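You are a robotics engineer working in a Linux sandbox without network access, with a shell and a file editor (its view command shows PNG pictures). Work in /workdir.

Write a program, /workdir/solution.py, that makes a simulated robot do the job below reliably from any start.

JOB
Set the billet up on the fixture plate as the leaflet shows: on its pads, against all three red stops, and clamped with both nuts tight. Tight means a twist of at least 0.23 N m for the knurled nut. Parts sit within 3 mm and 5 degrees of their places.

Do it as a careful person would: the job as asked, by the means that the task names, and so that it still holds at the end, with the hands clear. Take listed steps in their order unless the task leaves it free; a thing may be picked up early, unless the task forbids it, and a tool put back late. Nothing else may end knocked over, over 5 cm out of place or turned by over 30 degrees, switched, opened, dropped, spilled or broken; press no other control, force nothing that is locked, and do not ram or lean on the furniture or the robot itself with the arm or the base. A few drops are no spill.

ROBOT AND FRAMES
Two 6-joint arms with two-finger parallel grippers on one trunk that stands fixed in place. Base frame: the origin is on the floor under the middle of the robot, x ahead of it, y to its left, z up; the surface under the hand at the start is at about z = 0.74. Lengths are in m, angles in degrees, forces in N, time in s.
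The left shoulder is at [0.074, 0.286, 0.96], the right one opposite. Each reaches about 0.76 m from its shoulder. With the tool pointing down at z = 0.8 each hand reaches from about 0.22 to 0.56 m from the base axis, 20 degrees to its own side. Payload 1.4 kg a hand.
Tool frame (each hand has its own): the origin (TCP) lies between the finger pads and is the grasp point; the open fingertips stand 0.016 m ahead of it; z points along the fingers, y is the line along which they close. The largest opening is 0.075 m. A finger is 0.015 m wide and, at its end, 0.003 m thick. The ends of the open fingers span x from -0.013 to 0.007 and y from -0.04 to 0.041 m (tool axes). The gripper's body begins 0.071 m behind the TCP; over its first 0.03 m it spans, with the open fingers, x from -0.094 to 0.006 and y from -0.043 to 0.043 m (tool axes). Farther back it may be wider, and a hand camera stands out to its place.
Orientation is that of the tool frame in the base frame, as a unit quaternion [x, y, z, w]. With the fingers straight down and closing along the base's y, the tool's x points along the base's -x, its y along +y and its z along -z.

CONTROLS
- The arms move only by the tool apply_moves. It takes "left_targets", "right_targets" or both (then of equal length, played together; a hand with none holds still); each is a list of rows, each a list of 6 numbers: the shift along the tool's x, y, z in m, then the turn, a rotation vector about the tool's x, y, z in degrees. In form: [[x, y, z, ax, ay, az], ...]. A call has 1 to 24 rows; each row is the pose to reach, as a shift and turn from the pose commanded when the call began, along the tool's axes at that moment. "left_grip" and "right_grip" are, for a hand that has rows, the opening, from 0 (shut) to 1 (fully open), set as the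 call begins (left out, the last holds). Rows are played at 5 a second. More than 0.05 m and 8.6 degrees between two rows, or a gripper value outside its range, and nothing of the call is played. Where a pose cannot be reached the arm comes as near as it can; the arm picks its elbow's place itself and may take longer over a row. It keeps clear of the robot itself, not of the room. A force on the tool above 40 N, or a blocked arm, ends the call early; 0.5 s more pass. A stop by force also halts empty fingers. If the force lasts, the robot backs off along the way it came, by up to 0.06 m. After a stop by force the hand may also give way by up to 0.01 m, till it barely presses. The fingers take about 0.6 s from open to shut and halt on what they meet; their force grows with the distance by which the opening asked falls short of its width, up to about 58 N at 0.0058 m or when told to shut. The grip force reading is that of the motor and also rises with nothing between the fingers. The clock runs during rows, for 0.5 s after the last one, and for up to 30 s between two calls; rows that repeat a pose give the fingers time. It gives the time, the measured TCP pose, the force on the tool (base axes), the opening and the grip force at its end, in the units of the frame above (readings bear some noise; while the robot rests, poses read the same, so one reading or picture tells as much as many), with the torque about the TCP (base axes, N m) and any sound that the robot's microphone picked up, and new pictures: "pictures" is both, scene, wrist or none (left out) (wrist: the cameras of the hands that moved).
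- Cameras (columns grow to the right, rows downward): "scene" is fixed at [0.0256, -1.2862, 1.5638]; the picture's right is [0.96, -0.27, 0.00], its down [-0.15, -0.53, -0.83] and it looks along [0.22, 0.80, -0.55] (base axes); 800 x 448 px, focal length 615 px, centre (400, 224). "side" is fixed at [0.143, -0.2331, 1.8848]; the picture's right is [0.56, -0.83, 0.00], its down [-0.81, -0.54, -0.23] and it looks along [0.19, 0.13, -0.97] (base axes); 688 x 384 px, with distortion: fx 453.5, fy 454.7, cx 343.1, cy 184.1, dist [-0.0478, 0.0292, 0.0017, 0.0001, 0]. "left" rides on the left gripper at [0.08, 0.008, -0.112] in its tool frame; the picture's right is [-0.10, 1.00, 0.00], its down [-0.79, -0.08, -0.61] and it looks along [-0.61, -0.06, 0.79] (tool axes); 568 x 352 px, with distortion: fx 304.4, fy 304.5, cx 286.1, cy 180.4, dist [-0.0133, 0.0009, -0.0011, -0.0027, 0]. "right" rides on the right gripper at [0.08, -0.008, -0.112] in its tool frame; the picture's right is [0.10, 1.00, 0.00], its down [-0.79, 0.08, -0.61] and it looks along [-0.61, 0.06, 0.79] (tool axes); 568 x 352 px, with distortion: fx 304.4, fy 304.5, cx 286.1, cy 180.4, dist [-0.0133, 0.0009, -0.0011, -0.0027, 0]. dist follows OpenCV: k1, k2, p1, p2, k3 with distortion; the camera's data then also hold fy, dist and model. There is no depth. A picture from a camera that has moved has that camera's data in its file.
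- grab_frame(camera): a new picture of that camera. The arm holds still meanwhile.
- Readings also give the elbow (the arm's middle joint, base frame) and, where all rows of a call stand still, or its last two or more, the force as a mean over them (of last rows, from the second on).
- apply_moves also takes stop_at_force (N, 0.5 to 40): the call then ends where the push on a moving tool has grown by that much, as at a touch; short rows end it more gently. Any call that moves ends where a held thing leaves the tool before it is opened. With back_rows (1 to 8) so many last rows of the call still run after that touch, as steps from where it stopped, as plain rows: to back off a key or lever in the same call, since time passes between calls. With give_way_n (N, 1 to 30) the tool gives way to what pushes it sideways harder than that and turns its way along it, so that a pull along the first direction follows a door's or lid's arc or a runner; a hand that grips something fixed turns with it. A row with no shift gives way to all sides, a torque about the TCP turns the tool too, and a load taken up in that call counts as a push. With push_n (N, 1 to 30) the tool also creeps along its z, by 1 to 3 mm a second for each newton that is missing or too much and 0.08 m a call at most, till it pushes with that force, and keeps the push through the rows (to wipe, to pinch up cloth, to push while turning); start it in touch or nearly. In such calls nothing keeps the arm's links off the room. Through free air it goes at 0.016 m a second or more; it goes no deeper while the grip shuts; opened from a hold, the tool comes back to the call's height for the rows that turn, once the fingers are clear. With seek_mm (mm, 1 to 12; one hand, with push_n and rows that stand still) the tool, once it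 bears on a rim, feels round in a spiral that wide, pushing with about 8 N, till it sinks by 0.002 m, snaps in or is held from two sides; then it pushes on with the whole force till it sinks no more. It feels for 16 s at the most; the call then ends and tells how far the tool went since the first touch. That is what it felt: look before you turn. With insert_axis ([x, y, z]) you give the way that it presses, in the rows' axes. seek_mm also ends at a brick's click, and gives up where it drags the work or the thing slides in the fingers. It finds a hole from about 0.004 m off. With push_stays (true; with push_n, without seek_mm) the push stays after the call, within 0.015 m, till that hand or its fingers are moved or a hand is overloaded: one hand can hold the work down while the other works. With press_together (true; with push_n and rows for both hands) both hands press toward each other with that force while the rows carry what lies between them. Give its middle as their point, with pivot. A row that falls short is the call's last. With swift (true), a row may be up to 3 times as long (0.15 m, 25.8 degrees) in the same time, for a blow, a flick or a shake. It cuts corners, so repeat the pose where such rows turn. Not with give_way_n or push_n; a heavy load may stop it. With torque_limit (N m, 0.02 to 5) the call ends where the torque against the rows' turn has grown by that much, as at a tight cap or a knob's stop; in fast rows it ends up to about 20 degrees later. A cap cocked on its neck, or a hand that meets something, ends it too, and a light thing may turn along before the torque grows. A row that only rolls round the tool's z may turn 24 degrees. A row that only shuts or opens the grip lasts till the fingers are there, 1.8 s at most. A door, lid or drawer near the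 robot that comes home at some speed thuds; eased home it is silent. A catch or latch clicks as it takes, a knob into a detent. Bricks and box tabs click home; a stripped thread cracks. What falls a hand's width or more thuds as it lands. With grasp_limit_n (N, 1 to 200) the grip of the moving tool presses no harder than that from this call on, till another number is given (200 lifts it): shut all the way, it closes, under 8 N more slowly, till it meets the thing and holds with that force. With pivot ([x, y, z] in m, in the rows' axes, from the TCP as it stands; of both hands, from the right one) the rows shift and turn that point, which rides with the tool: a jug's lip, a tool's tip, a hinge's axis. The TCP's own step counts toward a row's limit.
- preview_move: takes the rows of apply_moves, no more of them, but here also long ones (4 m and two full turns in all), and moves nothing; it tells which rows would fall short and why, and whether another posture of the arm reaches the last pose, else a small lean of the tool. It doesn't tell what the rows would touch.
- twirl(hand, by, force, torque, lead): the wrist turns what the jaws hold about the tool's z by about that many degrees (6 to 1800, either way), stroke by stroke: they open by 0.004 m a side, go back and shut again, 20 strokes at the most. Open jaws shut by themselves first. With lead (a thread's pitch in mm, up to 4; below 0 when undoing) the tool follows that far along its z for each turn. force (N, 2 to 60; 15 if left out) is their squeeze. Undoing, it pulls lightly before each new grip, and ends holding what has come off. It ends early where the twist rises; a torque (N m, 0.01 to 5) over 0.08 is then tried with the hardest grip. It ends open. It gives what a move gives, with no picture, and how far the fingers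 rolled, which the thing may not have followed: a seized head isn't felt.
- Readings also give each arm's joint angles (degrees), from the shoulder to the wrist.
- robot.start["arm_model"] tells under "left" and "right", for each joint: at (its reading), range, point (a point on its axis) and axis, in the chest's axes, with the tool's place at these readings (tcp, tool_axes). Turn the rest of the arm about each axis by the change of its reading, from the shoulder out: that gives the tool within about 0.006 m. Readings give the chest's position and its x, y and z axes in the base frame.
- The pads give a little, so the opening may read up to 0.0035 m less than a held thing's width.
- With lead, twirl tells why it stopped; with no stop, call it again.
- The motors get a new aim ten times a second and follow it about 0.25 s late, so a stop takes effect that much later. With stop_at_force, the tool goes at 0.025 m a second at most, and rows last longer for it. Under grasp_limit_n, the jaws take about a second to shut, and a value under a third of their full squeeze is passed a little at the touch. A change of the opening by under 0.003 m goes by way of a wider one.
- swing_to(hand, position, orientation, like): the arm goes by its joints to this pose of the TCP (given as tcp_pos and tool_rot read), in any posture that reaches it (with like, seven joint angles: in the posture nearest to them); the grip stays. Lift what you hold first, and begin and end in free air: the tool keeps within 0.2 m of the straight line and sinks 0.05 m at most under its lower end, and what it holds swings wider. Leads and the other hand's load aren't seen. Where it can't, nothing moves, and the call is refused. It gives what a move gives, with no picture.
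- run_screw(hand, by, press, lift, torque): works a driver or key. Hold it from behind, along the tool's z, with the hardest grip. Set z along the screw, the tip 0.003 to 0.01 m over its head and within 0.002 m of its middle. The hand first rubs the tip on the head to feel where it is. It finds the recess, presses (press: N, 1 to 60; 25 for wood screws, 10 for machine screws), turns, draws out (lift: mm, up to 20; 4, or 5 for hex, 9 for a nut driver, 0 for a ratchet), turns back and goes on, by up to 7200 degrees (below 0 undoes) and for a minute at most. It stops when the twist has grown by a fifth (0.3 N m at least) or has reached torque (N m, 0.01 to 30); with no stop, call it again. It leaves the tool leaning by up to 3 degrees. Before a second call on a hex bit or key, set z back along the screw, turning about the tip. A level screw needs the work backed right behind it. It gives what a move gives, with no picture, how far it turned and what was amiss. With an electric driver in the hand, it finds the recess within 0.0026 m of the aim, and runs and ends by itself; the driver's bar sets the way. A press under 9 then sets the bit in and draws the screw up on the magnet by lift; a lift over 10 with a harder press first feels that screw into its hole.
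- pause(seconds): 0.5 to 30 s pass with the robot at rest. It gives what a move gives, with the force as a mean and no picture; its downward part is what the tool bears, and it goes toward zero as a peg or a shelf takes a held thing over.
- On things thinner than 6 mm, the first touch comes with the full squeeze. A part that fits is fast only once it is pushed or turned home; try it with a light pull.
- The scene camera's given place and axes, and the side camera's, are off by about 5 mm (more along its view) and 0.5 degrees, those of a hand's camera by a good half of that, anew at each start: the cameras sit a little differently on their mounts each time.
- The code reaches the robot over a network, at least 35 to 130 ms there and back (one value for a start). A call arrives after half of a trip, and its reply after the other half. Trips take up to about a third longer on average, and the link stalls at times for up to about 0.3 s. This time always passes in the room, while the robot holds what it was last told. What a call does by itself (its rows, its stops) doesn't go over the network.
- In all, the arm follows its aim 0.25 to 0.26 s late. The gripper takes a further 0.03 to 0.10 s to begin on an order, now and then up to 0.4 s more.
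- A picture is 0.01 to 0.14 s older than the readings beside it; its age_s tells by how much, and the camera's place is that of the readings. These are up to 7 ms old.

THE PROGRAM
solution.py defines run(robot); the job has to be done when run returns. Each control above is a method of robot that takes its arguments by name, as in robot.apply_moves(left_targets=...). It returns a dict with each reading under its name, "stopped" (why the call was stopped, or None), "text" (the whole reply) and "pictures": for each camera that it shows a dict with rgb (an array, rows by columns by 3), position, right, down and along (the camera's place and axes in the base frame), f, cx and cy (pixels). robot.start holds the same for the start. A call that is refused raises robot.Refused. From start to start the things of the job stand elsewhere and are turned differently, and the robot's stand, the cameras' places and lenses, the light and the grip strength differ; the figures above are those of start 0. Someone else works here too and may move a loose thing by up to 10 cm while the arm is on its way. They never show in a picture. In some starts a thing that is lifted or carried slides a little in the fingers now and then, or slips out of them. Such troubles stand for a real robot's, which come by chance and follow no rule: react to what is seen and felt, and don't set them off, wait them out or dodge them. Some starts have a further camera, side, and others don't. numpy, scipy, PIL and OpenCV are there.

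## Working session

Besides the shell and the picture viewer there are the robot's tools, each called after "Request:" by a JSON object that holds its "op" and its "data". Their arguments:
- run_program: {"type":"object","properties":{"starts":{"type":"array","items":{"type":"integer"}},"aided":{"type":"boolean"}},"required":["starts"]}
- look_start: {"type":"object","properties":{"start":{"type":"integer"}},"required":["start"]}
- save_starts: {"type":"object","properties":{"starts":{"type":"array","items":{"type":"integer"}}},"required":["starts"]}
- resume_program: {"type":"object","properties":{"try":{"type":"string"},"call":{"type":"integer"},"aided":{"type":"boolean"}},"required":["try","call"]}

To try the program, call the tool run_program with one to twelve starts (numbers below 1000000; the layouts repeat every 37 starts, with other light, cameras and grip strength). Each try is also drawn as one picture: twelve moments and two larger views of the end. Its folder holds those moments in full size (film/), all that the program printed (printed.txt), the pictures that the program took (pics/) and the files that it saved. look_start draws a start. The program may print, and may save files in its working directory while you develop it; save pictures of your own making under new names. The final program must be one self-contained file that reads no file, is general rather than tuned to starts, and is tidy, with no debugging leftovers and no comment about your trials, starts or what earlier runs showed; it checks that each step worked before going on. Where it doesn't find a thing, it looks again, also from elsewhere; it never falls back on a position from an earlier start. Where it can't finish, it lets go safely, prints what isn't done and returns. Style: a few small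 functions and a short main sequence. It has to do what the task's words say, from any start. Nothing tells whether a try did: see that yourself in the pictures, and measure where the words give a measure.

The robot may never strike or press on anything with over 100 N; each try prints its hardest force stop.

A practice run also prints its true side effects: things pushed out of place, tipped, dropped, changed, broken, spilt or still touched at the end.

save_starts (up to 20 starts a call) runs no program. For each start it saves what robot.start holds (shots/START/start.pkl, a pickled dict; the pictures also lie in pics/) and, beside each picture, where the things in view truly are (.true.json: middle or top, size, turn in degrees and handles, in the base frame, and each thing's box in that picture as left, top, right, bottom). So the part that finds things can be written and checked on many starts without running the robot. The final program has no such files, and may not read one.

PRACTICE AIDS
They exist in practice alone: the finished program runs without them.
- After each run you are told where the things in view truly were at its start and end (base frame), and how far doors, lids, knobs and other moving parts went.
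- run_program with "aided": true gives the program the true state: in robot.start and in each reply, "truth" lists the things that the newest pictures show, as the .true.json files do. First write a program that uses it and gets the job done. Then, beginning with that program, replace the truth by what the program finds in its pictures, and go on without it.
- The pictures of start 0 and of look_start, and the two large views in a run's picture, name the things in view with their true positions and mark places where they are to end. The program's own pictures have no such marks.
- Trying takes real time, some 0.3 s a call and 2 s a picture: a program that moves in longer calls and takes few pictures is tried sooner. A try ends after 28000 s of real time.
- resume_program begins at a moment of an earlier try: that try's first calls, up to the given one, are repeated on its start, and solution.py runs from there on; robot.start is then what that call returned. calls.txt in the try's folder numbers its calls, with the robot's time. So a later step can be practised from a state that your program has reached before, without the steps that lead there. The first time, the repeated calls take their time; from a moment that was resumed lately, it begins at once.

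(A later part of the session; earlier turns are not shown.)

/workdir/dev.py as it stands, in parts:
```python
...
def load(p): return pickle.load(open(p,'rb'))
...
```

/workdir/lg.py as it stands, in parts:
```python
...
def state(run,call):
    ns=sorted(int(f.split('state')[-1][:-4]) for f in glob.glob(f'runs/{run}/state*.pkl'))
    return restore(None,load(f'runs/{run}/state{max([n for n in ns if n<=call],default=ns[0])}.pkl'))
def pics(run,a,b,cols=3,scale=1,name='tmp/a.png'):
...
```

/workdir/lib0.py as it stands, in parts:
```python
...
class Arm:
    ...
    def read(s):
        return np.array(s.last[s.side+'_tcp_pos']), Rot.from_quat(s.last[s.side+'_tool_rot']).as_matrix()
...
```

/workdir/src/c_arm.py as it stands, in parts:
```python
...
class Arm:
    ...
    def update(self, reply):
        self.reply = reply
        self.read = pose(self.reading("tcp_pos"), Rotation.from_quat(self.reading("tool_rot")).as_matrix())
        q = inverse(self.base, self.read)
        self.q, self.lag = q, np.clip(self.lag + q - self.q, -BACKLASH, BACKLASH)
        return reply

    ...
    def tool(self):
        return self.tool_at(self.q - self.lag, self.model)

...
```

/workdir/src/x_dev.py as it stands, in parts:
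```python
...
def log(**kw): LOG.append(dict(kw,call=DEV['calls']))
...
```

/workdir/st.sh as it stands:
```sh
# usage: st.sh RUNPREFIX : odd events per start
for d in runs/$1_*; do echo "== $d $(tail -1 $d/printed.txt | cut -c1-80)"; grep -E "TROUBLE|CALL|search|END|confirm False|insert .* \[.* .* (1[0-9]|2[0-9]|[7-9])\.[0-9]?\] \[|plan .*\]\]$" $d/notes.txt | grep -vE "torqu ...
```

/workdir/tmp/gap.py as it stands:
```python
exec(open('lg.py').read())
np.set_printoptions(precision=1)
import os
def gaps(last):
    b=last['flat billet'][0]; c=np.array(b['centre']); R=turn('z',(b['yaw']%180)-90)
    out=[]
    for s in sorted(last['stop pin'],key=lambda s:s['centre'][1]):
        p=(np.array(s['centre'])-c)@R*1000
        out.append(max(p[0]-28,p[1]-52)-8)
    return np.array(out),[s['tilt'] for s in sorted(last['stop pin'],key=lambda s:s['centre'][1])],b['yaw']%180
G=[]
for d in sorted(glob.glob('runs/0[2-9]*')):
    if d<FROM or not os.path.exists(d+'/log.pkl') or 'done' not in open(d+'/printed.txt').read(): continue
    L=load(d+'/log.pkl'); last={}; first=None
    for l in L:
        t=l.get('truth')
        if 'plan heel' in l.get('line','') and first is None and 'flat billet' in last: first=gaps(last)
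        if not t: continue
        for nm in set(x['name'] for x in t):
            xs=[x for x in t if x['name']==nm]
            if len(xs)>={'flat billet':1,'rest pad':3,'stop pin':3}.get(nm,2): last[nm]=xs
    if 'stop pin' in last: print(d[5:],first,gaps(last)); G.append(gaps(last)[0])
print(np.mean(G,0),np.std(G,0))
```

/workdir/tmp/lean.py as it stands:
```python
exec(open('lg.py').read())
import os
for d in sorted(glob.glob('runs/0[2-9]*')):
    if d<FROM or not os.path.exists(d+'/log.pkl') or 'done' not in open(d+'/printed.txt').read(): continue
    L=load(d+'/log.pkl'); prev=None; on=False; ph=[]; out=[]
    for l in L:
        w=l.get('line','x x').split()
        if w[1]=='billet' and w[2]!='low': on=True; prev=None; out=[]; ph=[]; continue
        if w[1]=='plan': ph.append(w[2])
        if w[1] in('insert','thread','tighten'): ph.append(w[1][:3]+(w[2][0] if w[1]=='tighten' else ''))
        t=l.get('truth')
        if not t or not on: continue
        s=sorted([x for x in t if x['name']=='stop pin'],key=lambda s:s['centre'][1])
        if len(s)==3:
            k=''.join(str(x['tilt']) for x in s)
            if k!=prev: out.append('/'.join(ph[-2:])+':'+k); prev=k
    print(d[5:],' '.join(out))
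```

Request:
{"op": "run_program", "data": {"starts": [80,117,2,28,31,60,63,27], "aided": true}}

```text
start 80: the program ran to its end; ended at 733 s after 261 calls; force stops 0; side effects: none; picture: runs/034_start80/film.png
truly, at the start (base frame, m): rest pad middle [0.461, 0.247, 0.753], turned -91.0 degrees; rest pad middle [0.186, 0.227, 0.753], turned -68.0 degrees; rest pad middle [0.184, 0.112, 0.753], turned -124.0 degrees; stop pin middle [0.51, 0.333, 0.762], turned 90.0 degrees; stop pin middle [0.446, 0.183, 0.762], turned 37.0 degrees; stop pin middle [0.351, 0.111, 0.762], turned 119.0 degrees; heel pillar middle [0.526, 0.181, 0.769], turned -12.0 degrees; heel pillar middle [0.207, 0.344, 0.769], turned 154.0 degrees; flat billet middle [0.475, 0.105, 0.755], turned -13.0 degrees; strap clamp middle [0.222, -0.176, 0.746], turned -80.0 degrees; clamp washer middle [0.459, -0.325, 0.76], turned -70.0 degrees; strap clamp middle [0.261, -0.296, 0.746], turned 101.0 degrees; clamp washer middle [0.478, -0.377, 0.76], turned -70.0 degrees; knurled nut middle [0.45, -0.074, 0.75], turned -146.0 degrees; knurled nut middle [0.355, -0.409, 0.75], turned 15.0 degrees; locator rack middle [0.34, 0.24, 0.75], turned -90.0 degrees
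truly, at the end (base frame, m): rest pad middle [0.34, -0.01, 0.765], turned -136.0 degrees; rest pad middle [0.185, 0.167, 0.748], turned -1.0 degrees; rest pad middle [0.3, -0.01, 0.765], turned 117.0 degrees; stop pin middle [0.51, 0.333, 0.762], turned 90.0 degrees; stop pin middle [0.446, 0.183, 0.762], turned 37.0 degrees; stop pin middle [0.351, 0.111, 0.762], turned 119.0 degrees; heel pillar middle [0.526, 0.181, 0.769], turned -12.0 degrees; heel pillar middle [0.207, 0.344, 0.769], turned 154.0 degrees; flat billet middle [0.475, 0.105, 0.755], turned -13.0 degrees; strap clamp middle [0.222, -0.176, 0.746], turned -80.0 degrees; clamp washer middle [0.459, -0.325, 0.76], turned -70.0 degrees; strap clamp middle [0.261, -0.296, 0.746], turned 101.0 degrees; clamp washer middle [0.478, -0.377, 0.76], turned -70.0 degrees; knurled nut middle [0.45, -0.074, 0.75], turned -146.0 degrees; knurled nut middle [0.355, -0.409, 0.75], turned 15.0 degrees; locator rack middle [0.34, 0.24, 0.75], turned -90.0 degrees
Not done: a pad is not in its place. Still to be set: pad, stop, billet, heel pillar, strap, washer, nut.
261 771 234

start 117: the program ran to its end; ended at 1858 s after 841 calls; force stops 0; side effects: none; picture: runs/034_start117/film.png
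truly, at the start (base frame, m): rest pad middle [0.461, 0.247, 0.753], turned -91.0 degrees; rest pad middle [0.186, 0.227, 0.753], turned -68.0 degrees; rest pad middle [0.184, 0.112, 0.753], turned -124.0 degrees; stop pin middle [0.51, 0.333, 0.762], turned 90.0 degrees; stop pin middle [0.446, 0.183, 0.762], turned 37.0 degrees; stop pin middle [0.351, 0.111, 0.762], turned 119.0 degrees; heel pillar middle [0.526, 0.181, 0.769], turned -12.0 degrees; heel pillar middle [0.207, 0.344, 0.769], turned 154.0 degrees; flat billet middle [0.475, 0.105, 0.755], turned -13.0 degrees; strap clamp middle [0.222, -0.176, 0.746], turned -80.0 degrees; clamp washer middle [0.459, -0.325, 0.76], turned -70.0 degrees; strap clamp middle [0.261, -0.296, 0.746], turned 101.0 degrees; clamp washer middle [0.478, -0.377, 0.76], turned -70.0 degrees; knurled nut middle [0.45, -0.074, 0.75], turned -146.0 degrees; knurled nut middle [0.355, -0.409, 0.75], turned 15.0 degrees; locator rack middle [0.34, 0.24, 0.75], turned -90.0 degrees
truly, at the end (base frame, m): rest pad middle [0.34, -0.01, 0.764], turned -136.0 degrees; rest pad middle [0.3, -0.01, 0.764], turned 172.0 degrees; rest pad middle [0.32, -0.09, 0.764], turned -93.0 degrees; stop pin middle [0.361, -0.03, 0.774], turned 45.0 degrees; stop pin middle [0.36, -0.09, 0.774], turned 38.0 degrees; stop pin middle [0.32, 0.011, 0.774], turned 166.0 degrees; heel pillar middle [0.32, -0.17, 0.779], turned -72.0 degrees; heel pillar middle [0.32, 0.07, 0.78], turned 80.0 degrees; flat billet middle [0.325, -0.049, 0.793], turned -91.0 degrees; strap clamp middle [0.32, 0.037, 0.814], turned 92.0 degrees; clamp washer middle [0.321, 0.03, 0.822], turned -26.0 degrees; strap clamp middle [0.32, -0.137, 0.814], turned -89.0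 degrees; clamp washer middle [0.319, -0.13, 0.822], turned -24.0 degrees; knurled nut middle [0.32, 0.03, 0.835], turned -119.0 degrees; knurled nut middle [0.32, -0.13, 0.835], turned 67.0 degrees; locator rack middle [0.34, 0.24, 0.75], turned -90.0 degrees
The billet is set up and clamped.
done
841 1504 159

start 2: the program ran to its end; ended at 2034 s after 935 calls; force stops 0; side effects: none; picture: runs/034_start2/film.png
truly, at the start (base frame, m): rest pad middle [0.39, 0.355, 0.753], turned 75.0 degrees; rest pad middle [0.449, 0.186, 0.76], turned -13.0 degrees; rest pad middle [0.426, 0.116, 0.753], turned 58.0 degrees; stop pin middle [0.366, 0.14, 0.762], turned 38.0 degrees; stop pin middle [0.371, 0.061, 0.762], turned -113.0 degrees; stop pin middle [0.663, 0.061, 0.762], turned 68.0 degrees; heel pillar middle [0.614, 0.066, 0.769], turned -94.0 degrees; heel pillar middle [0.378, 0.248, 0.769], turned 55.0 degrees; flat billet middle [0.605, -0.152, 0.755], turned 111.0 degrees; strap clamp middle [0.356, -0.319, 0.746], turned -112.0 degrees; clamp washer middle [0.579, -0.289, 0.76], turned -119.0 degrees; strap clamp middle [0.428, -0.456, 0.746], turned -21.0 degrees; clamp washer middle [0.552, -0.338, 0.76], turned -119.0 degrees; knurled nut middle [0.429, -0.337, 0.75], turned -11.0 degrees; knurled nut middle [0.707, -0.367, 0.75], turned 22.0 degrees; locator rack middle [0.503, 0.261, 0.75], turned -73.0 degrees
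truly, at the end (base frame, m): rest pad middle [0.45, -0.01, 0.764], turned -29.0 degrees; rest pad middle [0.49, -0.01, 0.764], turned -42.0 degrees; rest pad middle [0.47, -0.09, 0.764], turned 88.0 degrees; stop pin middle [0.511, -0.03, 0.774], turned 9.0 degrees; stop pin middle [0.47, 0.011, 0.774], turned -66.0 degrees; stop pin middle [0.511, -0.09, 0.774], turned 67.0 degrees; heel pillar middle [0.47, 0.07, 0.779], turned -139.0 degrees; heel pillar middle [0.47, -0.17, 0.78], turned 41.0 degrees; flat billet middle [0.475, -0.049, 0.793], turned -90.0 degrees; strap clamp middle [0.47, -0.135, 0.814], turned -90.0 degrees; clamp washer middle [0.47, 0.03, 0.822], turned -74.0 degrees; strap clamp middle [0.471, 0.033, 0.814], turned 90.0 degrees; clamp washer middle [0.47, -0.13, 0.822], turned -104.0 degrees; knurled nut middle [0.47, -0.13, 0.835], turned 57.0 degrees; knurled nut middle [0.47, 0.03, 0.835], turned 56.0 degrees; locator rack middle [0.503, 0.261, 0.75], turned -73.0 degrees
The billet is set up and clamped.
done
935 1520 149

start 28: the program ran to its end; ended at 2083 s after 934 calls; force stops 0; side effects: none; picture: runs/034_start28/film.png
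truly, at the start (base frame, m): rest pad middle [0.526, 0.267, 0.753], turned -166.0 degrees; rest pad middle [0.571, 0.215, 0.76], turned 104.0 degrees; rest pad middle [0.505, 0.177, 0.753], turned 37.0 degrees; stop pin middle [0.458, 0.39, 0.762], turned -151.0 degrees; stop pin middle [0.406, 0.045, 0.762], turned -36.0 degrees; stop pin middle [0.424, 0.204, 0.762], turned -78.0 degrees; heel pillar middle [0.468, 0.206, 0.769], turned -4.0 degrees; heel pillar middle [0.436, 0.105, 0.769], turned -177.0 degrees; flat billet middle [0.674, -0.026, 0.755], turned 78.0 degrees; strap clamp middle [0.384, -0.335, 0.746], turned 115.0 degrees; clamp washer middle [0.697, -0.302, 0.76], turned -126.0 degrees; strap clamp middle [0.506, -0.383, 0.746], turned -57.0 degrees; clamp washer middle [0.664, -0.347, 0.76], turned -126.0 degrees; knurled nut middle [0.516, -0.275, 0.75], turned -136.0 degrees; knurled nut middle [0.627, -0.431, 0.75], turned 112.0 degrees
truly, at the end (base frame, m): rest pad middle [0.5, -0.01, 0.764], turned -135.0 degrees; rest pad middle [0.52, -0.09, 0.764], turned 44.0 degrees; rest pad middle [0.54, -0.01, 0.764], turned 7.0 degrees; stop pin middle [0.52, 0.011, 0.774], turned 117.0 degrees; stop pin middle [0.56, -0.09, 0.774], turned -66.0 degrees; stop pin middle [0.561, -0.03, 0.774], turned -96.0 degrees; heel pillar middle [0.52, 0.07, 0.78], turned 85.0 degrees; heel pillar middle [0.52, -0.17, 0.78], turned -145.0 degrees; flat billet middle [0.525, -0.049, 0.793], turned 89.0 degrees; strap clamp middle [0.52, -0.135, 0.814], turned -91.0 degrees; clamp washer middle [0.52, 0.03, 0.822], turned -98.0 degrees; strap clamp middle [0.521, 0.036, 0.814], turned 91.0 degrees; clamp washer middle [0.519, -0.13, 0.822], turned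 -117.0 degrees; knurled nut middle [0.52, -0.13, 0.835], turned -85.0 degrees; knurled nut middle [0.52, 0.03, 0.835], turned 136.0 degrees
The billet is set up and clamped.
done
934 1538 137

start 31: the program ran to its end; ended at 2027 s after 888 calls; force stops 0; side effects: none; picture: runs/034_start31/film.png
truly, at the start (base frame, m): rest pad middle [0.446, 0.358, 0.753], turned 160.0 degrees; rest pad middle [0.484, 0.264, 0.76], turned -74.0 degrees; rest pad middle [0.428, 0.204, 0.753], turned -72.0 degrees; stop pin middle [0.657, 0.092, 0.762], turned -91.0 degrees; stop pin middle [0.629, 0.145, 0.762], turned 24.0 degrees; stop pin middle [0.393, 0.124, 0.762], turned -98.0 degrees; heel pillar middle [0.485, 0.11, 0.769], turned -99.0 degrees; heel pillar middle [0.4, 0.414, 0.769], turned -75.0 degrees; flat billet middle [0.684, -0.111, 0.755], turned -10.0 degrees; strap clamp middle [0.428, -0.2, 0.746], turned -76.0 degrees; clamp washer middle [0.653, -0.305, 0.76], turned -110.0 degrees; strap clamp middle [0.473, -0.416, 0.746], turned -97.0 degrees; clamp washer middle [0.633, -0.358, 0.76], turned -110.0 degrees; knurled nut middle [0.567, -0.244, 0.75], turned -54.0 degrees; knurled nut middle [0.558, -0.303, 0.75], turned -32.0 degrees; locator rack middle [0.559, 0.256, 0.75], turned -85.0 degrees
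truly, at the end (base frame, m): rest pad middle [0.5, -0.01, 0.764], turned -5.0 degrees; rest pad middle [0.54, -0.01, 0.764], turned -44.0 degrees; rest pad middle [0.52, -0.09, 0.764], turned -117.0 degrees; stop pin middle [0.561, -0.03, 0.774], turned -105.0 degrees; stop pin middle [0.52, 0.011, 0.774], turned -50.0 degrees; stop pin middle [0.561, -0.09, 0.774], turned -134.0 degrees; heel pillar middle [0.52, -0.17, 0.78], turned -73.0 degrees; heel pillar middle [0.52, 0.07, 0.78], turned -14.0 degrees; flat billet middle [0.525, -0.049, 0.793], turned 91.0 degrees; strap clamp middle [0.52, -0.135, 0.814], turned -91.0 degrees; clamp washer middle [0.521, 0.03, 0.822], turned -80.0 degrees; strap clamp middle [0.52, 0.037, 0.814], turned 91.0 degrees; clamp washer middle [0.52, -0.131, 0.822], turned -96.0 degrees; knurled nut middle [0.52, 0.03, 0.835], turned -124.0 degrees; knurled nut middle [0.52, -0.13, 0.835], turned 15.0 degrees; locator rack middle [0.559, 0.256, 0.75], turned -85.0 degrees
The billet is set up and clamped.
done
888 1572 163

start 60: the program ran to its end; ended at 2200 s after 990 calls; force stops 0; side effects: none; picture: runs/034_start60/film.png
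truly, at the start (base frame, m): rest pad middle [0.43, 0.289, 0.753], turned 137.0 degrees; rest pad middle [0.399, 0.236, 0.753], turned -58.0 degrees; rest pad middle [0.381, 0.184, 0.753], turned 17.0 degrees; stop pin middle [0.401, 0.119, 0.762], turned 83.0 degrees; stop pin middle [0.425, -0.161, 0.762], turned 2.0 degrees; stop pin middle [0.502, 0.08, 0.762], turned -156.0 degrees; heel pillar middle [0.762, 0.086, 0.769], turned 72.0 degrees; heel pillar middle [0.387, -0.104, 0.769], turned -116.0 degrees; flat billet middle [0.651, -0.076, 0.755], turned -53.0 degrees; strap clamp middle [0.521, -0.439, 0.746], turned 145.0 degrees; clamp washer middle [0.664, -0.236, 0.76], turned -109.0 degrees; strap clamp middle [0.416, -0.381, 0.746], turned 115.0 degrees; clamp washer middle [0.645, -0.289, 0.76], turned -109.0 degrees; knurled nut middle [0.53, -0.281, 0.75], turned 162.0 degrees; knurled nut middle [0.515, -0.358, 0.75], turned -31.0 degrees
truly, at the end (base frame, m): rest pad middle [0.54, -0.06, 0.764], turned -89.0 degrees; rest pad middle [0.5, -0.06, 0.764], turned 17.0 degrees; stop pin middle [0.52, -0.039, 0.774], turned 129.0 degrees; heel pillar middle [0.52, 0.02, 0.779], turned 40.0 degrees; heel pillar middle [0.52, -0.22, 0.779], turned 3.0 degrees; flat billet middle [0.525, -0.099, 0.793], turned 90.0 degrees; strap clamp middle [0.52, -0.183, 0.814], turned -91.0 degrees; clamp washer middle [0.519, -0.18, 0.822], turned -110.0 degrees; strap clamp middle [0.521, -0.017, 0.814], turned 90.0 degrees; clamp washer middle [0.52, -0.02, 0.822], turned -79.0 degrees; knurled nut middle [0.52, -0.18, 0.835], turned -109.0 degrees; knurled nut middle [0.52, -0.02, 0.835], turned -22.0 degrees
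The billet is set up and clamped.
done
990 1699 247

start 63: the program ran to its end; ended at 1934 s after 881 calls; force stops 0; side effects: none; picture: runs/034_start63/film.png
truly, at the start (base frame, m): rest pad middle [0.34, 0.248, 0.753], turned 92.0 degrees; rest pad middle [0.298, 0.168, 0.753], turned 85.0 degrees; rest pad middle [0.404, 0.061, 0.753], turned 49.0 degrees; stop pin middle [0.591, -0.051, 0.762], turned -27.0 degrees; stop pin middle [0.483, 0.32, 0.748], turned 167.0 degrees; stop pin middle [0.334, 0.007, 0.762], turned 111.0 degrees; heel pillar middle [0.571, 0.226, 0.769], turned 105.0 degrees; heel pillar middle [0.602, 0.03, 0.769], turned 153.0 degrees; flat billet middle [0.588, -0.164, 0.755], turned -67.0 degrees; strap clamp middle [0.306, -0.24, 0.746], turned 74.0 degrees; clamp washer middle [0.561, -0.273, 0.76], turned -77.0 degrees; strap clamp middle [0.333, -0.408, 0.746], turned 163.0 degrees; clamp washer middle [0.573, -0.328, 0.76], turned -77.0 degrees; knurled nut middle [0.47, -0.287, 0.75], turned -137.0 degrees; knurled nut middle [0.539, -0.444, 0.75], turned 51.0 degrees; locator rack middle [0.456, 0.218, 0.75], turned -98.0 degrees
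truly, at the end (base frame, m): rest pad middle [0.44, -0.06, 0.764], turned 63.0 degrees; rest pad middle [0.4, -0.06, 0.764], turned 25.0 degrees; rest pad middle [0.42, -0.14, 0.764], turned 19.0 degrees; stop pin middle [0.461, -0.08, 0.774], turned -28.0 degrees; stop pin middle [0.46, -0.14, 0.774], turned 35.0 degrees; stop pin middle [0.42, -0.039, 0.774], turned 153.0 degrees; heel pillar middle [0.42, 0.02, 0.779], turned 16.0 degrees; heel pillar middle [0.42, -0.22, 0.779], turned 169.0 degrees; flat billet middle [0.425, -0.099, 0.793], turned -91.0 degrees; strap clamp middle [0.421, -0.017, 0.814], turned 90.0 degrees; clamp washer middle [0.42, -0.18, 0.822], turned -62.0 degrees; strap clamp middle [0.419, -0.183, 0.814], turned -90.0 degrees; clamp washer middle [0.42, -0.02, 0.822], turned -30.0 degrees; knurled nut middle [0.42, -0.18, 0.835], turned -54.0 degrees; knurled nut middle [0.42, -0.02, 0.835], turned 126.0 degrees; locator rack middle [0.456, 0.218, 0.75], turned -98.0 degrees
The billet is set up and clamped.
done
881 1512 142

start 27: the program ran to its end; ended at 2001 s after 907 calls; force stops 0; side effects: none; picture: runs/034_start27/film.png
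truly, at the start (base frame, m): rest pad middle [0.338, 0.185, 0.753], turned 68.0 degrees; rest pad middle [0.44, 0.19, 0.761], turned -90.0 degrees; rest pad middle [0.327, 0.114, 0.753], turned -1.0 degrees; stop pin middle [0.471, 0.3, 0.762], turned -108.0 degrees; stop pin middle [0.366, 0.107, 0.762], turned -30.0 degrees; stop pin middle [0.699, -0.148, 0.762], turned 55.0 degrees; heel pillar middle [0.717, 0.109, 0.769], turned -80.0 degrees; heel pillar middle [0.535, 0.097, 0.769], turned 24.0 degrees; flat billet middle [0.618, -0.137, 0.755], turned -59.0 degrees; strap clamp middle [0.427, -0.379, 0.746], turned 15.0 degrees; clamp washer middle [0.659, -0.241, 0.76], turned -94.0 degrees; strap clamp middle [0.528, -0.506, 0.746], turned -165.0 degrees; clamp washer middle [0.654, -0.297, 0.76], turned -94.0 degrees; knurled nut middle [0.341, -0.312, 0.75], turned -32.0 degrees; knurled nut middle [0.581, -0.37, 0.75], turned -8.0 degrees; locator rack middle [0.49, 0.19, 0.75], turned -90.0 degrees
truly, at the end (base frame, m): rest pad middle [0.49, -0.06, 0.764], turned 112.0 degrees; rest pad middle [0.45, -0.06, 0.764], turned 105.0 degrees; rest pad middle [0.47, -0.14, 0.764], turned -76.0 degrees; stop pin middle [0.511, -0.08, 0.774], turned -153.0 degrees; stop pin middle [0.47, -0.039, 0.774], turned -1.0 degrees; stop pin middle [0.51, -0.14, 0.774], turned 9.0 degrees; heel pillar middle [0.47, -0.22, 0.779], turned -58.0 degrees; heel pillar middle [0.47, 0.02, 0.78], turned -51.0 degrees; flat billet middle [0.475, -0.099, 0.793], turned 89.0 degrees; strap clamp middle [0.471, -0.017, 0.814], turned 90.0 degrees; clamp washer middle [0.47, -0.021, 0.822], turned -65.0 degrees; strap clamp middle [0.469, -0.187, 0.814], turned -89.0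 degrees; clamp washer middle [0.47, -0.18, 0.822], turned -80.0 degrees; knurled nut middle [0.47, -0.18, 0.835], turned -17.0 degrees; knurled nut middle [0.47, -0.02, 0.835], turned 74.0 degrees; locator rack middle [0.49, 0.19, 0.75], turned -90.0 degrees
The billet is set up and clamped.
done
907 1554 152
```

```bash
cd /workdir; grep -vE "checkpoint|plugs" runs/034_start80/notes.txt | cut -c1-170 | head -60; bash st.sh 034 150 8
```

```text
100 stock [12, 11] lea0.86 rac1.79 was1.13 bil1.67 str1.52 str1.23 nut2.04 nut1.50 sto1.48 sto1.42 sto1.38 pad1.67 pad1.33 pad1.05 was1.65 was1.62 hee1.22 hee0.83
100 plan pad left (0, 0, 0, False) 0.1 0.3 direct
105 approach [(1.6, array([ 0.3,  0.4, -0.2]))]
105 refine [1.72 1.8 ] [ 0.  -0.  -0.1]
108 refine [1.72 1.8  1.74] [-0.1 -0.1 -0.2]
112 gripped 0.0143 [0.3 0.1 0.2]
117 line up [ 1.   0.5 -0.3] [1.52 1.54 1.48 0.47 0.56] [-0.7  0.1 -0.4]
120 insert 0 0 [0 0] [ 0.9 -0.9 -1.9] [ 0. -0.  4.]
127 refine [1.86 2.07] [-0.1  0.4 -0.1]
127 confirm True [-0.1  0.4 -0.1  0.   0.   0. ]
127 plan pad left (-25, 0, 0, False) 2.0 3.8 direct
136 approach [(2.27, array([-0.1, -1.3, -0.3])), (1.3, array([-0.3, -1.1,  0.6]))]
136 refine [2.23 2.34] [ 0.   0.  -0.3]
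139 refine [2.24 2.35 0.  ] [-0.   0.  -0.3]
141 TROUBLE the pad is no longer where it was
152 search 3 [(1.73, array([0.182, 0.112, 0.753]), 1.0), (1.25, array([0.182, 0.167, 0.748]), 0.0)]
152 plan pad left (-25, 0, 0, False) 2.2 3.9 direct
160 approach [(1.91, array([ 0.6,  0. , -0.2])), (0.77, array([ 2. , -0.5,  0.2]))]
160 refine [1.66 2.36] [ 0.  -0.  -0.1]
163 refine [1.66 2.35 2.32] [-0.4 -0.1 -0.3]
165 gripped 0.0143 [-0.5  0.5  1.2]
170 line up [ 1.3  1.2 -0.4] [1.82] [ 0.  -0.1  0. ]
174 insert 0 0 [0 0] [ 0.   0.1 -1. ] [-1. -0.  2.]
181 refine [2.18 1.83] [0.3 0.2 0.1]
181 confirm True [0.3 0.2 0.1 0.  0.  0. ]
181 TROUBLE the pad could not be gripped
192 search 3 [(1.1, array([0.182, 0.167, 0.748]), 0.0)]
192 TROUBLE the pad could not be gripped
203 search 3 [(1.12, array([0.183, 0.167, 0.748]), 0.0)]
203 TROUBLE the pad could not be gripped
214 search 3 [(1.09, array([0.183, 0.167, 0.748]), 0.0)]
214 TROUBLE the pad could not be gripped
225 search 3 [(1.11, array([0.183, 0.167, 0.748]), 0.0)]
225 TROUBLE the pad could not be gripped
236 search 3 [(1.13, array([0.183, 0.167, 0.748]), 0.0)]
236 TROUBLE the pad could not be gripped
247 search 3 [(1.12, array([0.183, 0.167, 0.748]), 0.0)]
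247 TROUBLE the pad could not be gripped
258 search 3 [(1.12, array([0.183, 0.167, 0.748]), 0.0)]
258 TROUBLE the pad could not be gripped
== runs/034_start117 841 1504 159
379 plan strap right (-5, 180, -34, True) 11.6 19.2 [[0.34, -0.27, 0.74], [0.0, 0.0, 1.0]]
== runs/034_start2 935 1520 149
128 TROUBLE the pad is not seen in its place
140 search 3 [(1.75, array([0.421, 0.12 , 0.754]), 1.0), (1.62, array([ 0.445, -0.006,  0.765]), 1.0), (1.07, array([0.443, 0.191, 0.761]), 1.0)]
304 insert -1 0 [0 0] [ 0.9 -0.7  9.5] [-3.  1.  5.]
315 plan billet right (20, 0, 0, True) 5.4 12.7 [[0.34, 0.18, 0.74], [0.0, 0.0, 1.0]]
564 insert 0 0 [0 0] [-0.6 -0.2 11.1] [2. 3. 5.]
573 insert 0 0 [0 0] [-0.4  0.4 11.4] [4. 2. 6.]
599 TROUBLE the nut is no longer where it was
607 search 3 [(1.69, array([ 0.372, -0.356,  0.75 ]), 1.0), (1.28, array([ 0.702, -0.362,  0.75 ]), 1.0)]
== runs/034_start27 907 1554 152
283 plan billet right (30, 0, 0, True) 5.2 12.7 [[0.35, 0.1, 0.74], [0.0, 0.0, 1.0]]
368 insert 0 0 [0 0] [ 5.3 -5.9 11.7] [-0. -0.  1.]
377 insert 0 0 [0 0] [-0.1 -1.5  9.9] [ 1. -2.  1.]
385 insert 1 0 [0 0] [ 7.  -6.1 10.7] [-4.  8.  1.]
477 CALL stopped in row 7 (right hand): the held thing left the tool; the commanded pose is now the measured one
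479 TROUBLE the strap was not picked up
488 search 3 [(0.89, array([ 0.418, -0.381,  0.746]), 1.0)]
== runs/034_start28 934 1538 137
245 insert 0 0 [0 0] [-0.4 -0.2 10.4] [-3.  2.  4.]
289 plan billet right (40, 0, -35, True) 21.2 32.0 [[0.42, -0.45, 0.74], [0.0, 0.0, 1.0]]
462 TROUBLE the strap is no longer where it was
471 search 3 [(1.55, array([ 0.421, -0.357,  0.746]), 1.0)]
721 insert 0 0 [0 0] [2.3 3.9 7.4] [-3. -3.  3.]
852 TROUBLE the nut is no longer where it was
863 search 3 [(0.87, array([0.523, 0.034, 0.835]), 1.0)]
== runs/034_start31 888 1572 163
154 TROUBLE the pad could not be gripped
162 search 3 [(1.44, array([0.486, 0.26 , 0.76 ]), 1.0)]
290 plan billet right (35, 0, -35, True) 6.8 16.9 [[0.4, 0.15, 0.74], [0.0, 0.0, 1.0]]
569 insert 0 0 [0 0] [0.  0.5 7.1] [3. 2. 5.]
== runs/034_start60 990 1699 247
286 plan billet left (45, 0, -35, True) 16.3 28.4 [[0.39, 0.1, 0.74], [0.0, 0.0, 1.0]]
369 CALL stopped in row 1 (right hand): the held thing left the tool; the commanded pose is now the measured one
371 TROUBLE the right arm was stopped on its way: stopped in row 1 (right hand): the held thing left the tool; the commanded pose is now the measured 
383 search 3 [(0.74, array([0.762, 0.083, 0.769]), 1.0), (0.72, array([ 0.396, -0.125,  0.75 ]), 0.0)]
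397 search 7 [(0.75, array([ 0.395, -0.126,  0.75 ]), 0.0), (0.61, array([0.762, 0.083, 0.769]), 1.0)]
459 search all [(0.75, array([ 0.395, -0.126,  0.75 ]), 0.0), (0.68, array([0.761, 0.081, 0.768]), 1.0)]
459 plan heel pillar right (-90, 0, 0, False) 1.3 11.7 [[0.42, -0.08, 0.75], [-0.87, -0.5, 0.0]]
== runs/034_start63 881 1512 142
269 insert 0 0 [0 0] [ 1.7 -2.  11.2] [-4.  4.  5.]
278 insert 0 0 [0 0] [ 1.4 -1.9  9.7] [-4.  4.  6.]
286 insert 1 0 [0 0] [ 2.7 -2.8  9.6] [-4.  4.  6.]
297 plan billet right (0, 0, 0, True) 2.6 9.2 [[0.47, -0.37, 0.74], [0.0, 0.0, 1.0]]
== runs/034_start80 261 771 234
141 TROUBLE the pad is no longer where it was
152 search 3 [(1.73, array([0.182, 0.112, 0.753]), 1.0), (1.25, array([0.182, 0.167, 0.748]), 0.0)]
181 TROUBLE the pad could not be gripped
192 search 3 [(1.1, array([0.182, 0.167, 0.748]), 0.0)]
192 TROUBLE the pad could not be gripped
203 search 3 [(1.12, array([0.183, 0.167, 0.748]), 0.0)]
203 TROUBLE the pad could not be gripped
214 search 3 [(1.09, array([0.183, 0.167, 0.748]), 0.0)]
```

```bash
cd /workdir && (echo "FROM='runs/034'"; cat tmp/gap.py) | python -;  (echo "FROM='runs/034'"; cat tmp/lean.py) | python - | cut -c1-200; for d in runs/034_*; do grep -A12 "billet low" $d/notes.txt | grep confirm | head -1; done
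```

```text
034_start117 (array([-0., -0.,  0.]), [3, 4, 4], 90.0) (array([-0.3, -0.3, -0.1]), [0, 3, 3], 89.0)
034_start2 (array([0., 0., 0.]), [3, 4, 3], 90.0) (array([0., 0., 0.]), [2, 3, 3], 90.0)
034_start27 (array([0., 0., 0.]), [2, 4, 3], 90.0) (array([-0.3, -0.3, -0.1]), [0, 2, 3], 89.0)
034_start28 (array([-0.3, -0.3, -0.1]), [0, 2, 4], 89.0) (array([-0.3, -0.3, -0.1]), [0, 2, 4], 89.0)
034_start31 (array([0., 0., 0.]), [3, 4, 4], 90.0) (array([-0.7,  0.3,  0.1]), [5, 3, 2], 91.0)
034_start60 (array([0., 0., 0.]), [3, 3, 4], 90.0) (array([0., 0., 0.]), [2, 3, 4], 90.0)
034_start63 (array([ 0.7, -0.3, -0.1]), [2, 4, 4], 89.0) (array([-0.3, -0.3, -0.1]), [0, 2, 4], 89.0)
034_start80 None (array([ 62.2,  33.5, 194. ]), [0, 0, 0], 167.0)
[ 7.5  4.1 24.2] [20.7 11.1 64.2]
034_start117 :344 washer/ins:334 thr/tigr:024 thr/tigl:033
034_start2 :343 thr/tigr:234 tigl/tigr:233
034_start27 :243 washer/ins:233 thr/tigr:013 thr/tigr:023
034_start28 :024 thr/tigr:014 thr/tigl:024
034_start31 :344 thr/tigr:313 thr/tigl:532
034_start60 :334 thr/tigr:234
034_start63 :244 thr/tigr:024
034_start80 
321 confirm True [ 0.3 -0.4 -0.1  0.   0.  -0.3]
380 confirm True [ 0.1 -0.5 -0.1  0.   0.  -0.2]
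347 confirm True [ 0.1 -0.3 -0.   0.   0.  -0.4]
351 confirm True [ 0.5  0.3 -0.1  0.   0.  -1. ]
349 confirm True [ 0.2 -0.2  0.   0.   0.  -0.4]
352 confirm True [ 0.2 -0.3 -0.   0.   0.  -0.3]
361 confirm True [ 0.3 -0.5 -0.   0.   0.  -0.6]
```

```bash
cd /workdir && cat > tmp/x.py <<'E'
exec(open('lg.py').read())
np.set_printoptions(precision=3)
run='034_start80'; L=load(f'runs/{run}/log.pkl'); B=state(run,127); A=B.arms[1]
for l in L:
    if 'raw' in l and 134<=l['call']<=143:
        A.update(l['raw']); print(l['call'],l['fn'],l['rows'],A.tool[:3,3],l['raw']['left_contact_force'],l['raw']['left_opening'])
    if 'view' in l and 130<=l['call']<=150: print('  view',l['call'],[(t['centre'],t['tilt']) for t in l['truth'] if t['name']=='rest pad' and t['centre'][0]<.25])
pics(run,130,150,3,1.0)
E
python - < tmp/x.py; grep -n "" runs/034_start80/calls.txt | sed -n 134,143p | cut -c1-200
```

```text
  view 131 [([0.186, 0.227, 0.753], 0), ([0.184, 0.112, 0.753], 0)]
134 apply_moves [6, 0] [0.19  0.229 0.89 ] [0.9, -0.6, -0.7] 0.0325
135 apply_moves [4, 0] [0.191 0.229 0.823] [0.5, -0.7, 2.3] 0.0325
136 apply_moves [1, 0] [0.191 0.229 0.823] [-0.3, 0.2, -0.3] 0.0325
  view 136 [([0.186, 0.227, 0.753], 0), ([0.184, 0.112, 0.753], 0)]
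137 apply_moves [13, 0] [0.192 0.229 0.793] [0.0, 0.3, -0.3] 0.0325
138 apply_moves [9, 0] [0.191 0.229 0.771] [0.1, 0.5, 0.9] 0.0325
139 apply_moves [1, 0] [0.191 0.229 0.771] [-0.6, 0.6, 0.5] 0.0325
  view 139 [([0.185, 0.167, 0.748], 90), ([0.184, 0.112, 0.753], 0)]
140 apply_moves [3, 0] [0.191 0.229 0.771] [-0.3, -0.6, 0.4] 0.0325
141 apply_moves [7, 0] [0.189 0.229 0.82 ] [1.3, -2.0, -1.5] 0.0325
142 apply_moves [6, 0] [0.19  0.23  0.921] [0.5, -0.7, -1.0] 0.0325
143 apply_moves [6, 0] [0.212 0.205 0.923] [1.2, 0.3, 0.8] 0.0325
  view 144 [([0.185, 0.167, 0.748], 90), ([0.184, 0.112, 0.753], 0)]
  view 148 [([0.185, 0.167, 0.748], 90), ([0.184, 0.112, 0.753], 0)]
134:134 273.8 s apply_moves
135:135 275.2 s apply_moves
136:136 275.9 s apply_moves
137:137 279.5 s apply_moves
138:138 281.8 s apply_moves
139:139 282.6 s apply_moves
140:140 283.8 s apply_moves
141:141 285.8 s apply_moves
142:142 287.7 s apply_moves
143:143 289.5 s apply_moves
```

View /workdir/tmp/a.png

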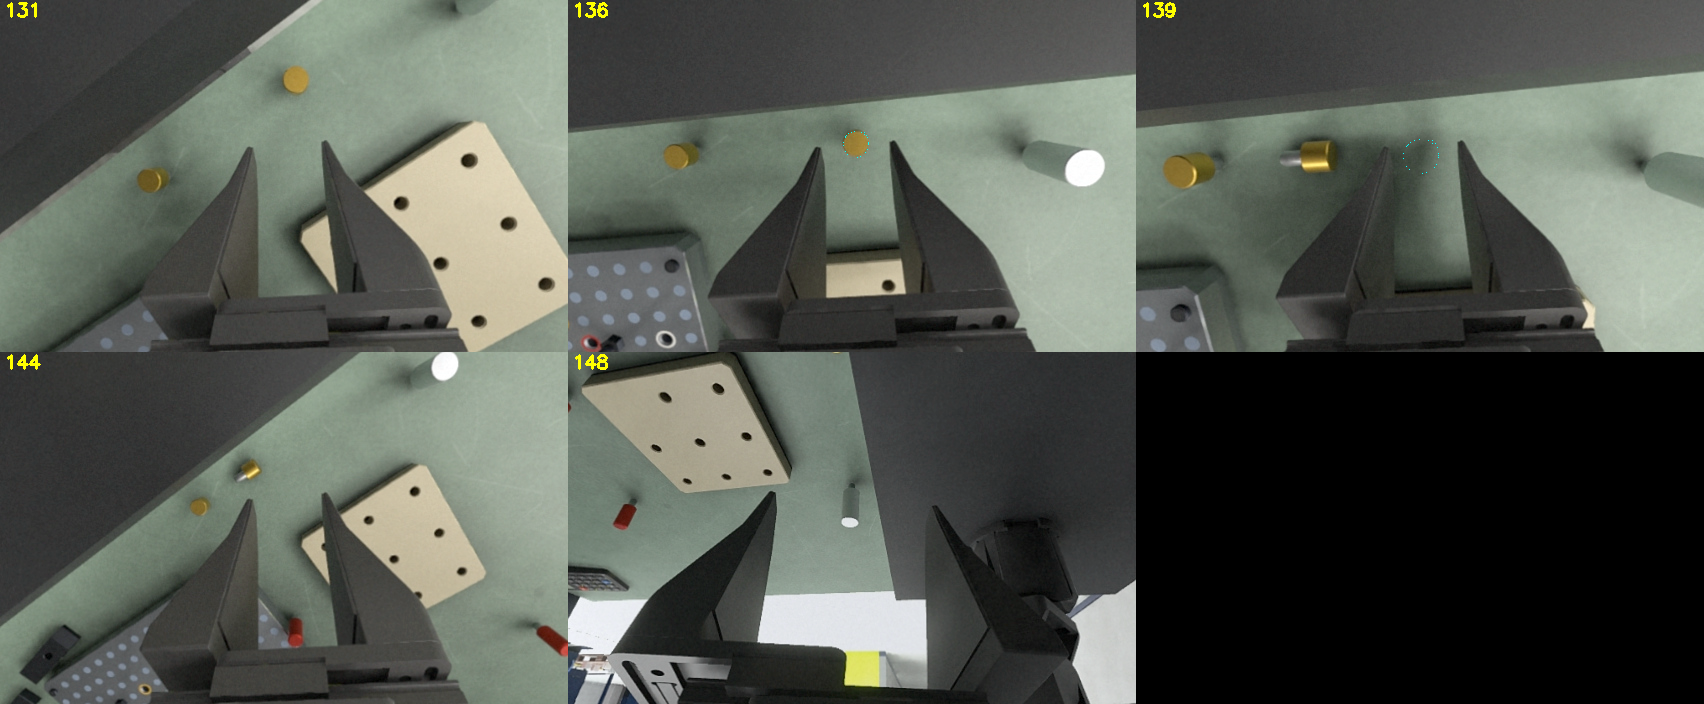

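```bash
cd /workdir && (echo "RUN='034'"; cat tmp/i1.py) | python - ; sed -n '/^100 plan/,/^175/p' runs/034_start2/notes.txt | grep -v checkp | cut -c1-150 | head -30; sed -n '/^828/,$p' runs/034_start28/notes.txt | grep -v checkp| cut -c1-150 | head -0; grep -B12 -A12 "^852 TROUBLE" runs/034_start28/notes.txt | cut -c1-150
```

```text
2   189 pad tilt  30 err ahead/side/z [-0.75 -0.29 -1.02] prior [-0.53 -0.09 -0.65] corr ah -0.6 
2   284 stop tilt  39 err ahead/side/z [ 0.23  0.07 -1.33] prior [ 0.02 -0.19 -1.85] corr ah -0.5 FAIL
2   290 stop tilt  39 err ahead/side/z [-0.34 -0.1  -0.71] prior [-0.44  0.09 -0.98] corr ah -0.2 FAIL
2   306 stop tilt  39 err ahead/side/z [-0.41 -0.23 -0.83] prior [-0.35 -0.   -0.71] corr ah -0.3 
2   402 heel tilt  29 err ahead/side/z [-1.48  0.19 -0.3 ] prior [-1.29 -0.22  0.  ] corr ah -0.6 
2   435 heel tilt  38 err ahead/side/z [-2.25 -0.47 -0.91] prior [-1.42 -0.4   0.89] corr ah -0.4 
2   560 wash tilt  14 err ahead/side/z [-2.82 -0.14  1.66] prior [-2.    0.02  2.53] corr ah -0.2 FAIL
2   566 wash tilt  15 err ahead/side/z [-2.84 -0.23  2.01] prior [-2.8   0.14  2.08] corr ah -0.3 FAIL
2   758 nut tilt  39 err ahead/side/z [-1.01  2.67 -0.32] prior [-1.26  2.12 -1.13] corr ah -0.0 
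27  238 stop tilt  29 err ahead/side/z [ 0.11  0.07 -1.51] prior [1.05 0.18 0.04] corr ah 0.5 
27  273 stop tilt  39 err ahead/side/z [ 0.63 -0.56 -1.38] prior [ 0.71 -0.5  -1.2 ] corr ah -0.1 
27  363 heel tilt  58 err ahead/side/z [ 0.46 -0.36 -0.74] prior [ 0.46 -0.34 -0.73] corr ah 1.3 FAIL
27  370 heel tilt  60 err ahead/side/z [0.72 0.04 0.03] prior [ 0.66 -0.17 -0.67] corr ah 0.2 FAIL
27  569 wash tilt  29 err ahead/side/z [-1.23 -0.59  0.17] prior [-1.29 -0.47  0.07] corr ah 0.0 
28  147 pad tilt  34 err ahead/side/z [ 0.77 -0.56 -1.21] prior [ 0.91 -0.52 -0.92] corr ah -0.1 
28  177 pad tilt  40 err ahead/side/z [-0.46  0.17 -1.24] prior [0.07 0.16 0.16] corr ah 1.4 
28  240 stop tilt  29 err ahead/side/z [ 1.41 -0.77 -1.84] prior [ 1.45 -0.5  -1.8 ] corr ah -0.2 FAIL
28  247 stop tilt  30 err ahead/side/z [ 1.87 -0.37 -2.45] prior [ 1.88 -0.45 -2.41] corr ah 0.2 
28  517 wash tilt  35 err ahead/side/z [-0.01  0.01 -0.24] prior [ 0.43 -0.19  0.8 ] corr ah 0.0 
28  547 wash tilt  40 err ahead/side/z [-0.85  1.18 -0.1 ] prior [-0.62  0.99  0.56] corr ah 0.0 
28  714 nut tilt  29 err ahead/side/z [-2.28 -0.36  0.74] prior [-2.11 -0.38  1.03] corr ah -0.2 FAIL
28  726 nut tilt  29 err ahead/side/z [-1.74  0.06  0.43] prior [-1.82  0.29  0.3 ] corr ah -0.1 
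31  140 pad tilt  29 err ahead/side/z [-0.14 -0.77 -0.91] prior [-0.33 -0.71 -1.23] corr ah -0.1 
31  179 pad tilt  44 err ahead/side/z [-2.14  0.36 -0.93] prior [-2.5   0.24 -2.2 ] corr ah 0.4 
31  249 stop tilt  35 err ahead/side/z [-0.1   0.08 -0.84] prior [-0.48  0.08 -1.61] corr ah -0.5 
31  400 heel tilt  29 err ahead/side/z [-1.6  -0.65 -1.09] prior [-1.78 -0.41 -1.34] corr ah 0.2 
31  529 wash tilt  29 err ahead/side/z [-0.3   0.78 -1.34] prior [ 0.22  1.06 -0.33] corr ah 0.0 
31  562 nut tilt   9 err ahead/side/z [-0.98 -0.05  1.26] prior [-1.39  0.03  0.91] corr ah -0.1 FAIL
60  145 pad tilt  39 err ahead/side/z [-0.67  0.07 -0.47] prior [-1.15 -0.06 -1.68] corr ah -0.7 
60  176 pad tilt  39 err ahead/side/z [-1.14  0.19 -1.23] prior [-0.56  0.22  0.29] corr ah -0.4 
60  497 heel tilt  66 err ahead/side/z [-0.12  0.48 -1.28] prior [-0.14  0.2  -1.51] corr ah -0.2 
60  531 heel tilt -53 err ahead/side/z [-0.71  0.78 -1.72] prior [-0.72  0.55 -1.73] corr ah -0.6 
60  659 wash tilt  30 err ahead/side/z [-2.09  0.98  0.26] prior [-1.9   0.83  0.6 ] corr ah -0.7 
63  236 stop tilt  29 err ahead/side/z [-1.56  0.14 -0.11] prior [-0.88  0.19  1.04] corr ah -1.1 
63  265 stop tilt  54 err ahead/side/z [-0.27 -0.58 -2.03] prior [-0.29 -0.8  -2.1 ] corr ah -1.0 FAIL
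63  271 stop tilt  54 err ahead/side/z [-1.44  0.26 -2.06] prior [-1.43  0.13 -1.91] corr ah -0.9 FAIL
63  418 heel tilt  38 err ahead/side/z [-1.61 -0.1  -0.72] prior [-1.32  0.02 -0.04] corr ah -1.2 
810 stroke 0 119 [-1.6 -3.6 -2. ] [-0.08, 0.52, 0.11] 0.0278
816 stroke 0 120 [-1.  -3.3 -3.8] [-0.2, 0.21, 0.03] 0.0286
821 stroke 0 119 [-1.1 -3.8  0.7] [-0.15, 0.3, 0.01] 0.0288
826 stroke 0 119 [-0.9 -3.3  0.9] [-0.01, 0.39, 0.08] 0.0276
831 stroke 0 119 [-1.  -3.5 -1.4] [-0.04, 0.5, 0.06] 0.0288
836 CALL stopped in row 19 (left hand): the torque grew by the amount asked; the commanded pose is now the measured one
836 stroke 1 102 [-1.1 -2.8 -2. ] [-0.02, -0.39, 0.02] 0.0288
843 CALL stopped in row 3 (left hand): the torque grew by the amount asked; the commanded pose is now the measured one
843 stroke 2 4 [-3.1 -6.  -0.2] [-0.21, -0.25, -0.38] 0.0288
852 plugs 27
852 plugs 25
852 refine [1.81 0.  ] [-0.4  0.4 -0.1]
852 TROUBLE the nut is no longer where it was
852 --- checkpoint
863 search 3 [(0.87, array([0.523, 0.034, 0.835]), 1.0)]
865 plugs 20
866 tighten left 30 135
871 CALL stopped in row 3 (left hand): the torque grew by the amount asked; the commanded pose is now the measured one
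871 stroke 1 3 [-4.9 -6.  -1.3] [-0.2, -0.07, -0.23] 0.0288
876 CALL stopped in row 3 (left hand): the torque grew by the amount asked; the commanded pose is now the measured one
876 stroke 2 1 [-4.4 -6.1 -0.9] [0.04, 0.05, -0.12] 0.028
887 plugs 41
887 plugs 35
887 refine [2.09 1.95] [-0.5  0.4 -0.4]
887 confirm True [ 0.1 -0.2 -1.1  0.   0.   0. ]
```

```bash
cd /workdir && head -32 runs/034_start2/notes.txt | grep -v checkp | cut -c1-150; cat > tmp/x.py <<'E'
exec(open('lg.py').read())
pics('034_start2',120,147,4,1.0,'tmp/b.png')
pics('034_start28',845,853,4,1.0,'tmp/c.png')
a,b=cv2.imread('tmp/b.png'),cv2.imread('tmp/c.png'); b=np.pad(b,((0,0),(0,a.shape[1]-b.shape[1]),(0,0))); cv2.imwrite('tmp/a.png',cv2.resize(np.vstack([a,b]),None,fx=.8,fy=.8,interpolation=cv2.INTER_AREA))
E
python - < tmp/x.py
```

```text
95 stock [15, 14] lea0.90 rac1.51 was1.16 bil0.98 str1.57 str1.45 nut1.98 nut1.28 sto1.29 sto1.28 sto0.80 pad1.57 pad1.32 pad1.07 was1.41 was1.39 hee1
95 plan pad left (5, 0, 0, False) 0.2 0.7 direct
102 approach [(0.65, array([-1.2, -0.2,  0.6]))]
102 refine [1.73 1.74] [-0.  -0.   0.3]
105 refine [1.72 1.74 1.56] [-0.2  0.2 -0.1]
108 gripped 0.0145 [ 0.8  0.1 -0.5]
113 plugs 40
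113 line up [ 0.5  0.7 -0.3] [1.77 1.8  1.79 0.6  0.2 ] [-0.5  0.1 -0.3]
120 insert 0 0 [0 0] [-0.  -0.4  0.9] [-1.  1.  1.]
128 plugs 59
128 plugs 79
128 refine [0.26 1.82] [-0.3  0.  -0. ]
128 TROUBLE the pad is not seen in its place
140 search 3 [(1.75, array([0.421, 0.12 , 0.754]), 1.0), (1.62, array([ 0.445, -0.006,  0.765]), 1.0), (1.07, array([0.443, 0.191, 0.761]), 1.0)]
145 plugs 60
145 plugs 78
145 refine [1.5  1.76] [-0.6 -0.  -0.2]
145 confirm True [-0.3 -0.3 -0.7  0.   0.   0. ]
145 plan pad left (15, 0, 0, False) 1.0 1.7 direct
150 approach [(0.52, array([-1.4,  0.1,  0.3])), (0.46, array([-1.1, -1.1, -5.8]))]
150 refine [1.58 1.49] [-0.1  0.   0.3]
154 refine [1.56 1.48 1.43] [-0.1  0.2 -0. ]
155 gripped 0.0143 [ 0.4 -0.4  0.6]
160 plugs 55
160 line up [-0.5 -0.3 -0.3] [1.2  1.21 0.14 0.2  0.3 ] [-1.3 -0.  -0.8]
165 insert 0 0 [0 0] [-0.2  0.5  0.1] [ 2. -1.  1.]
173 plugs 61
```

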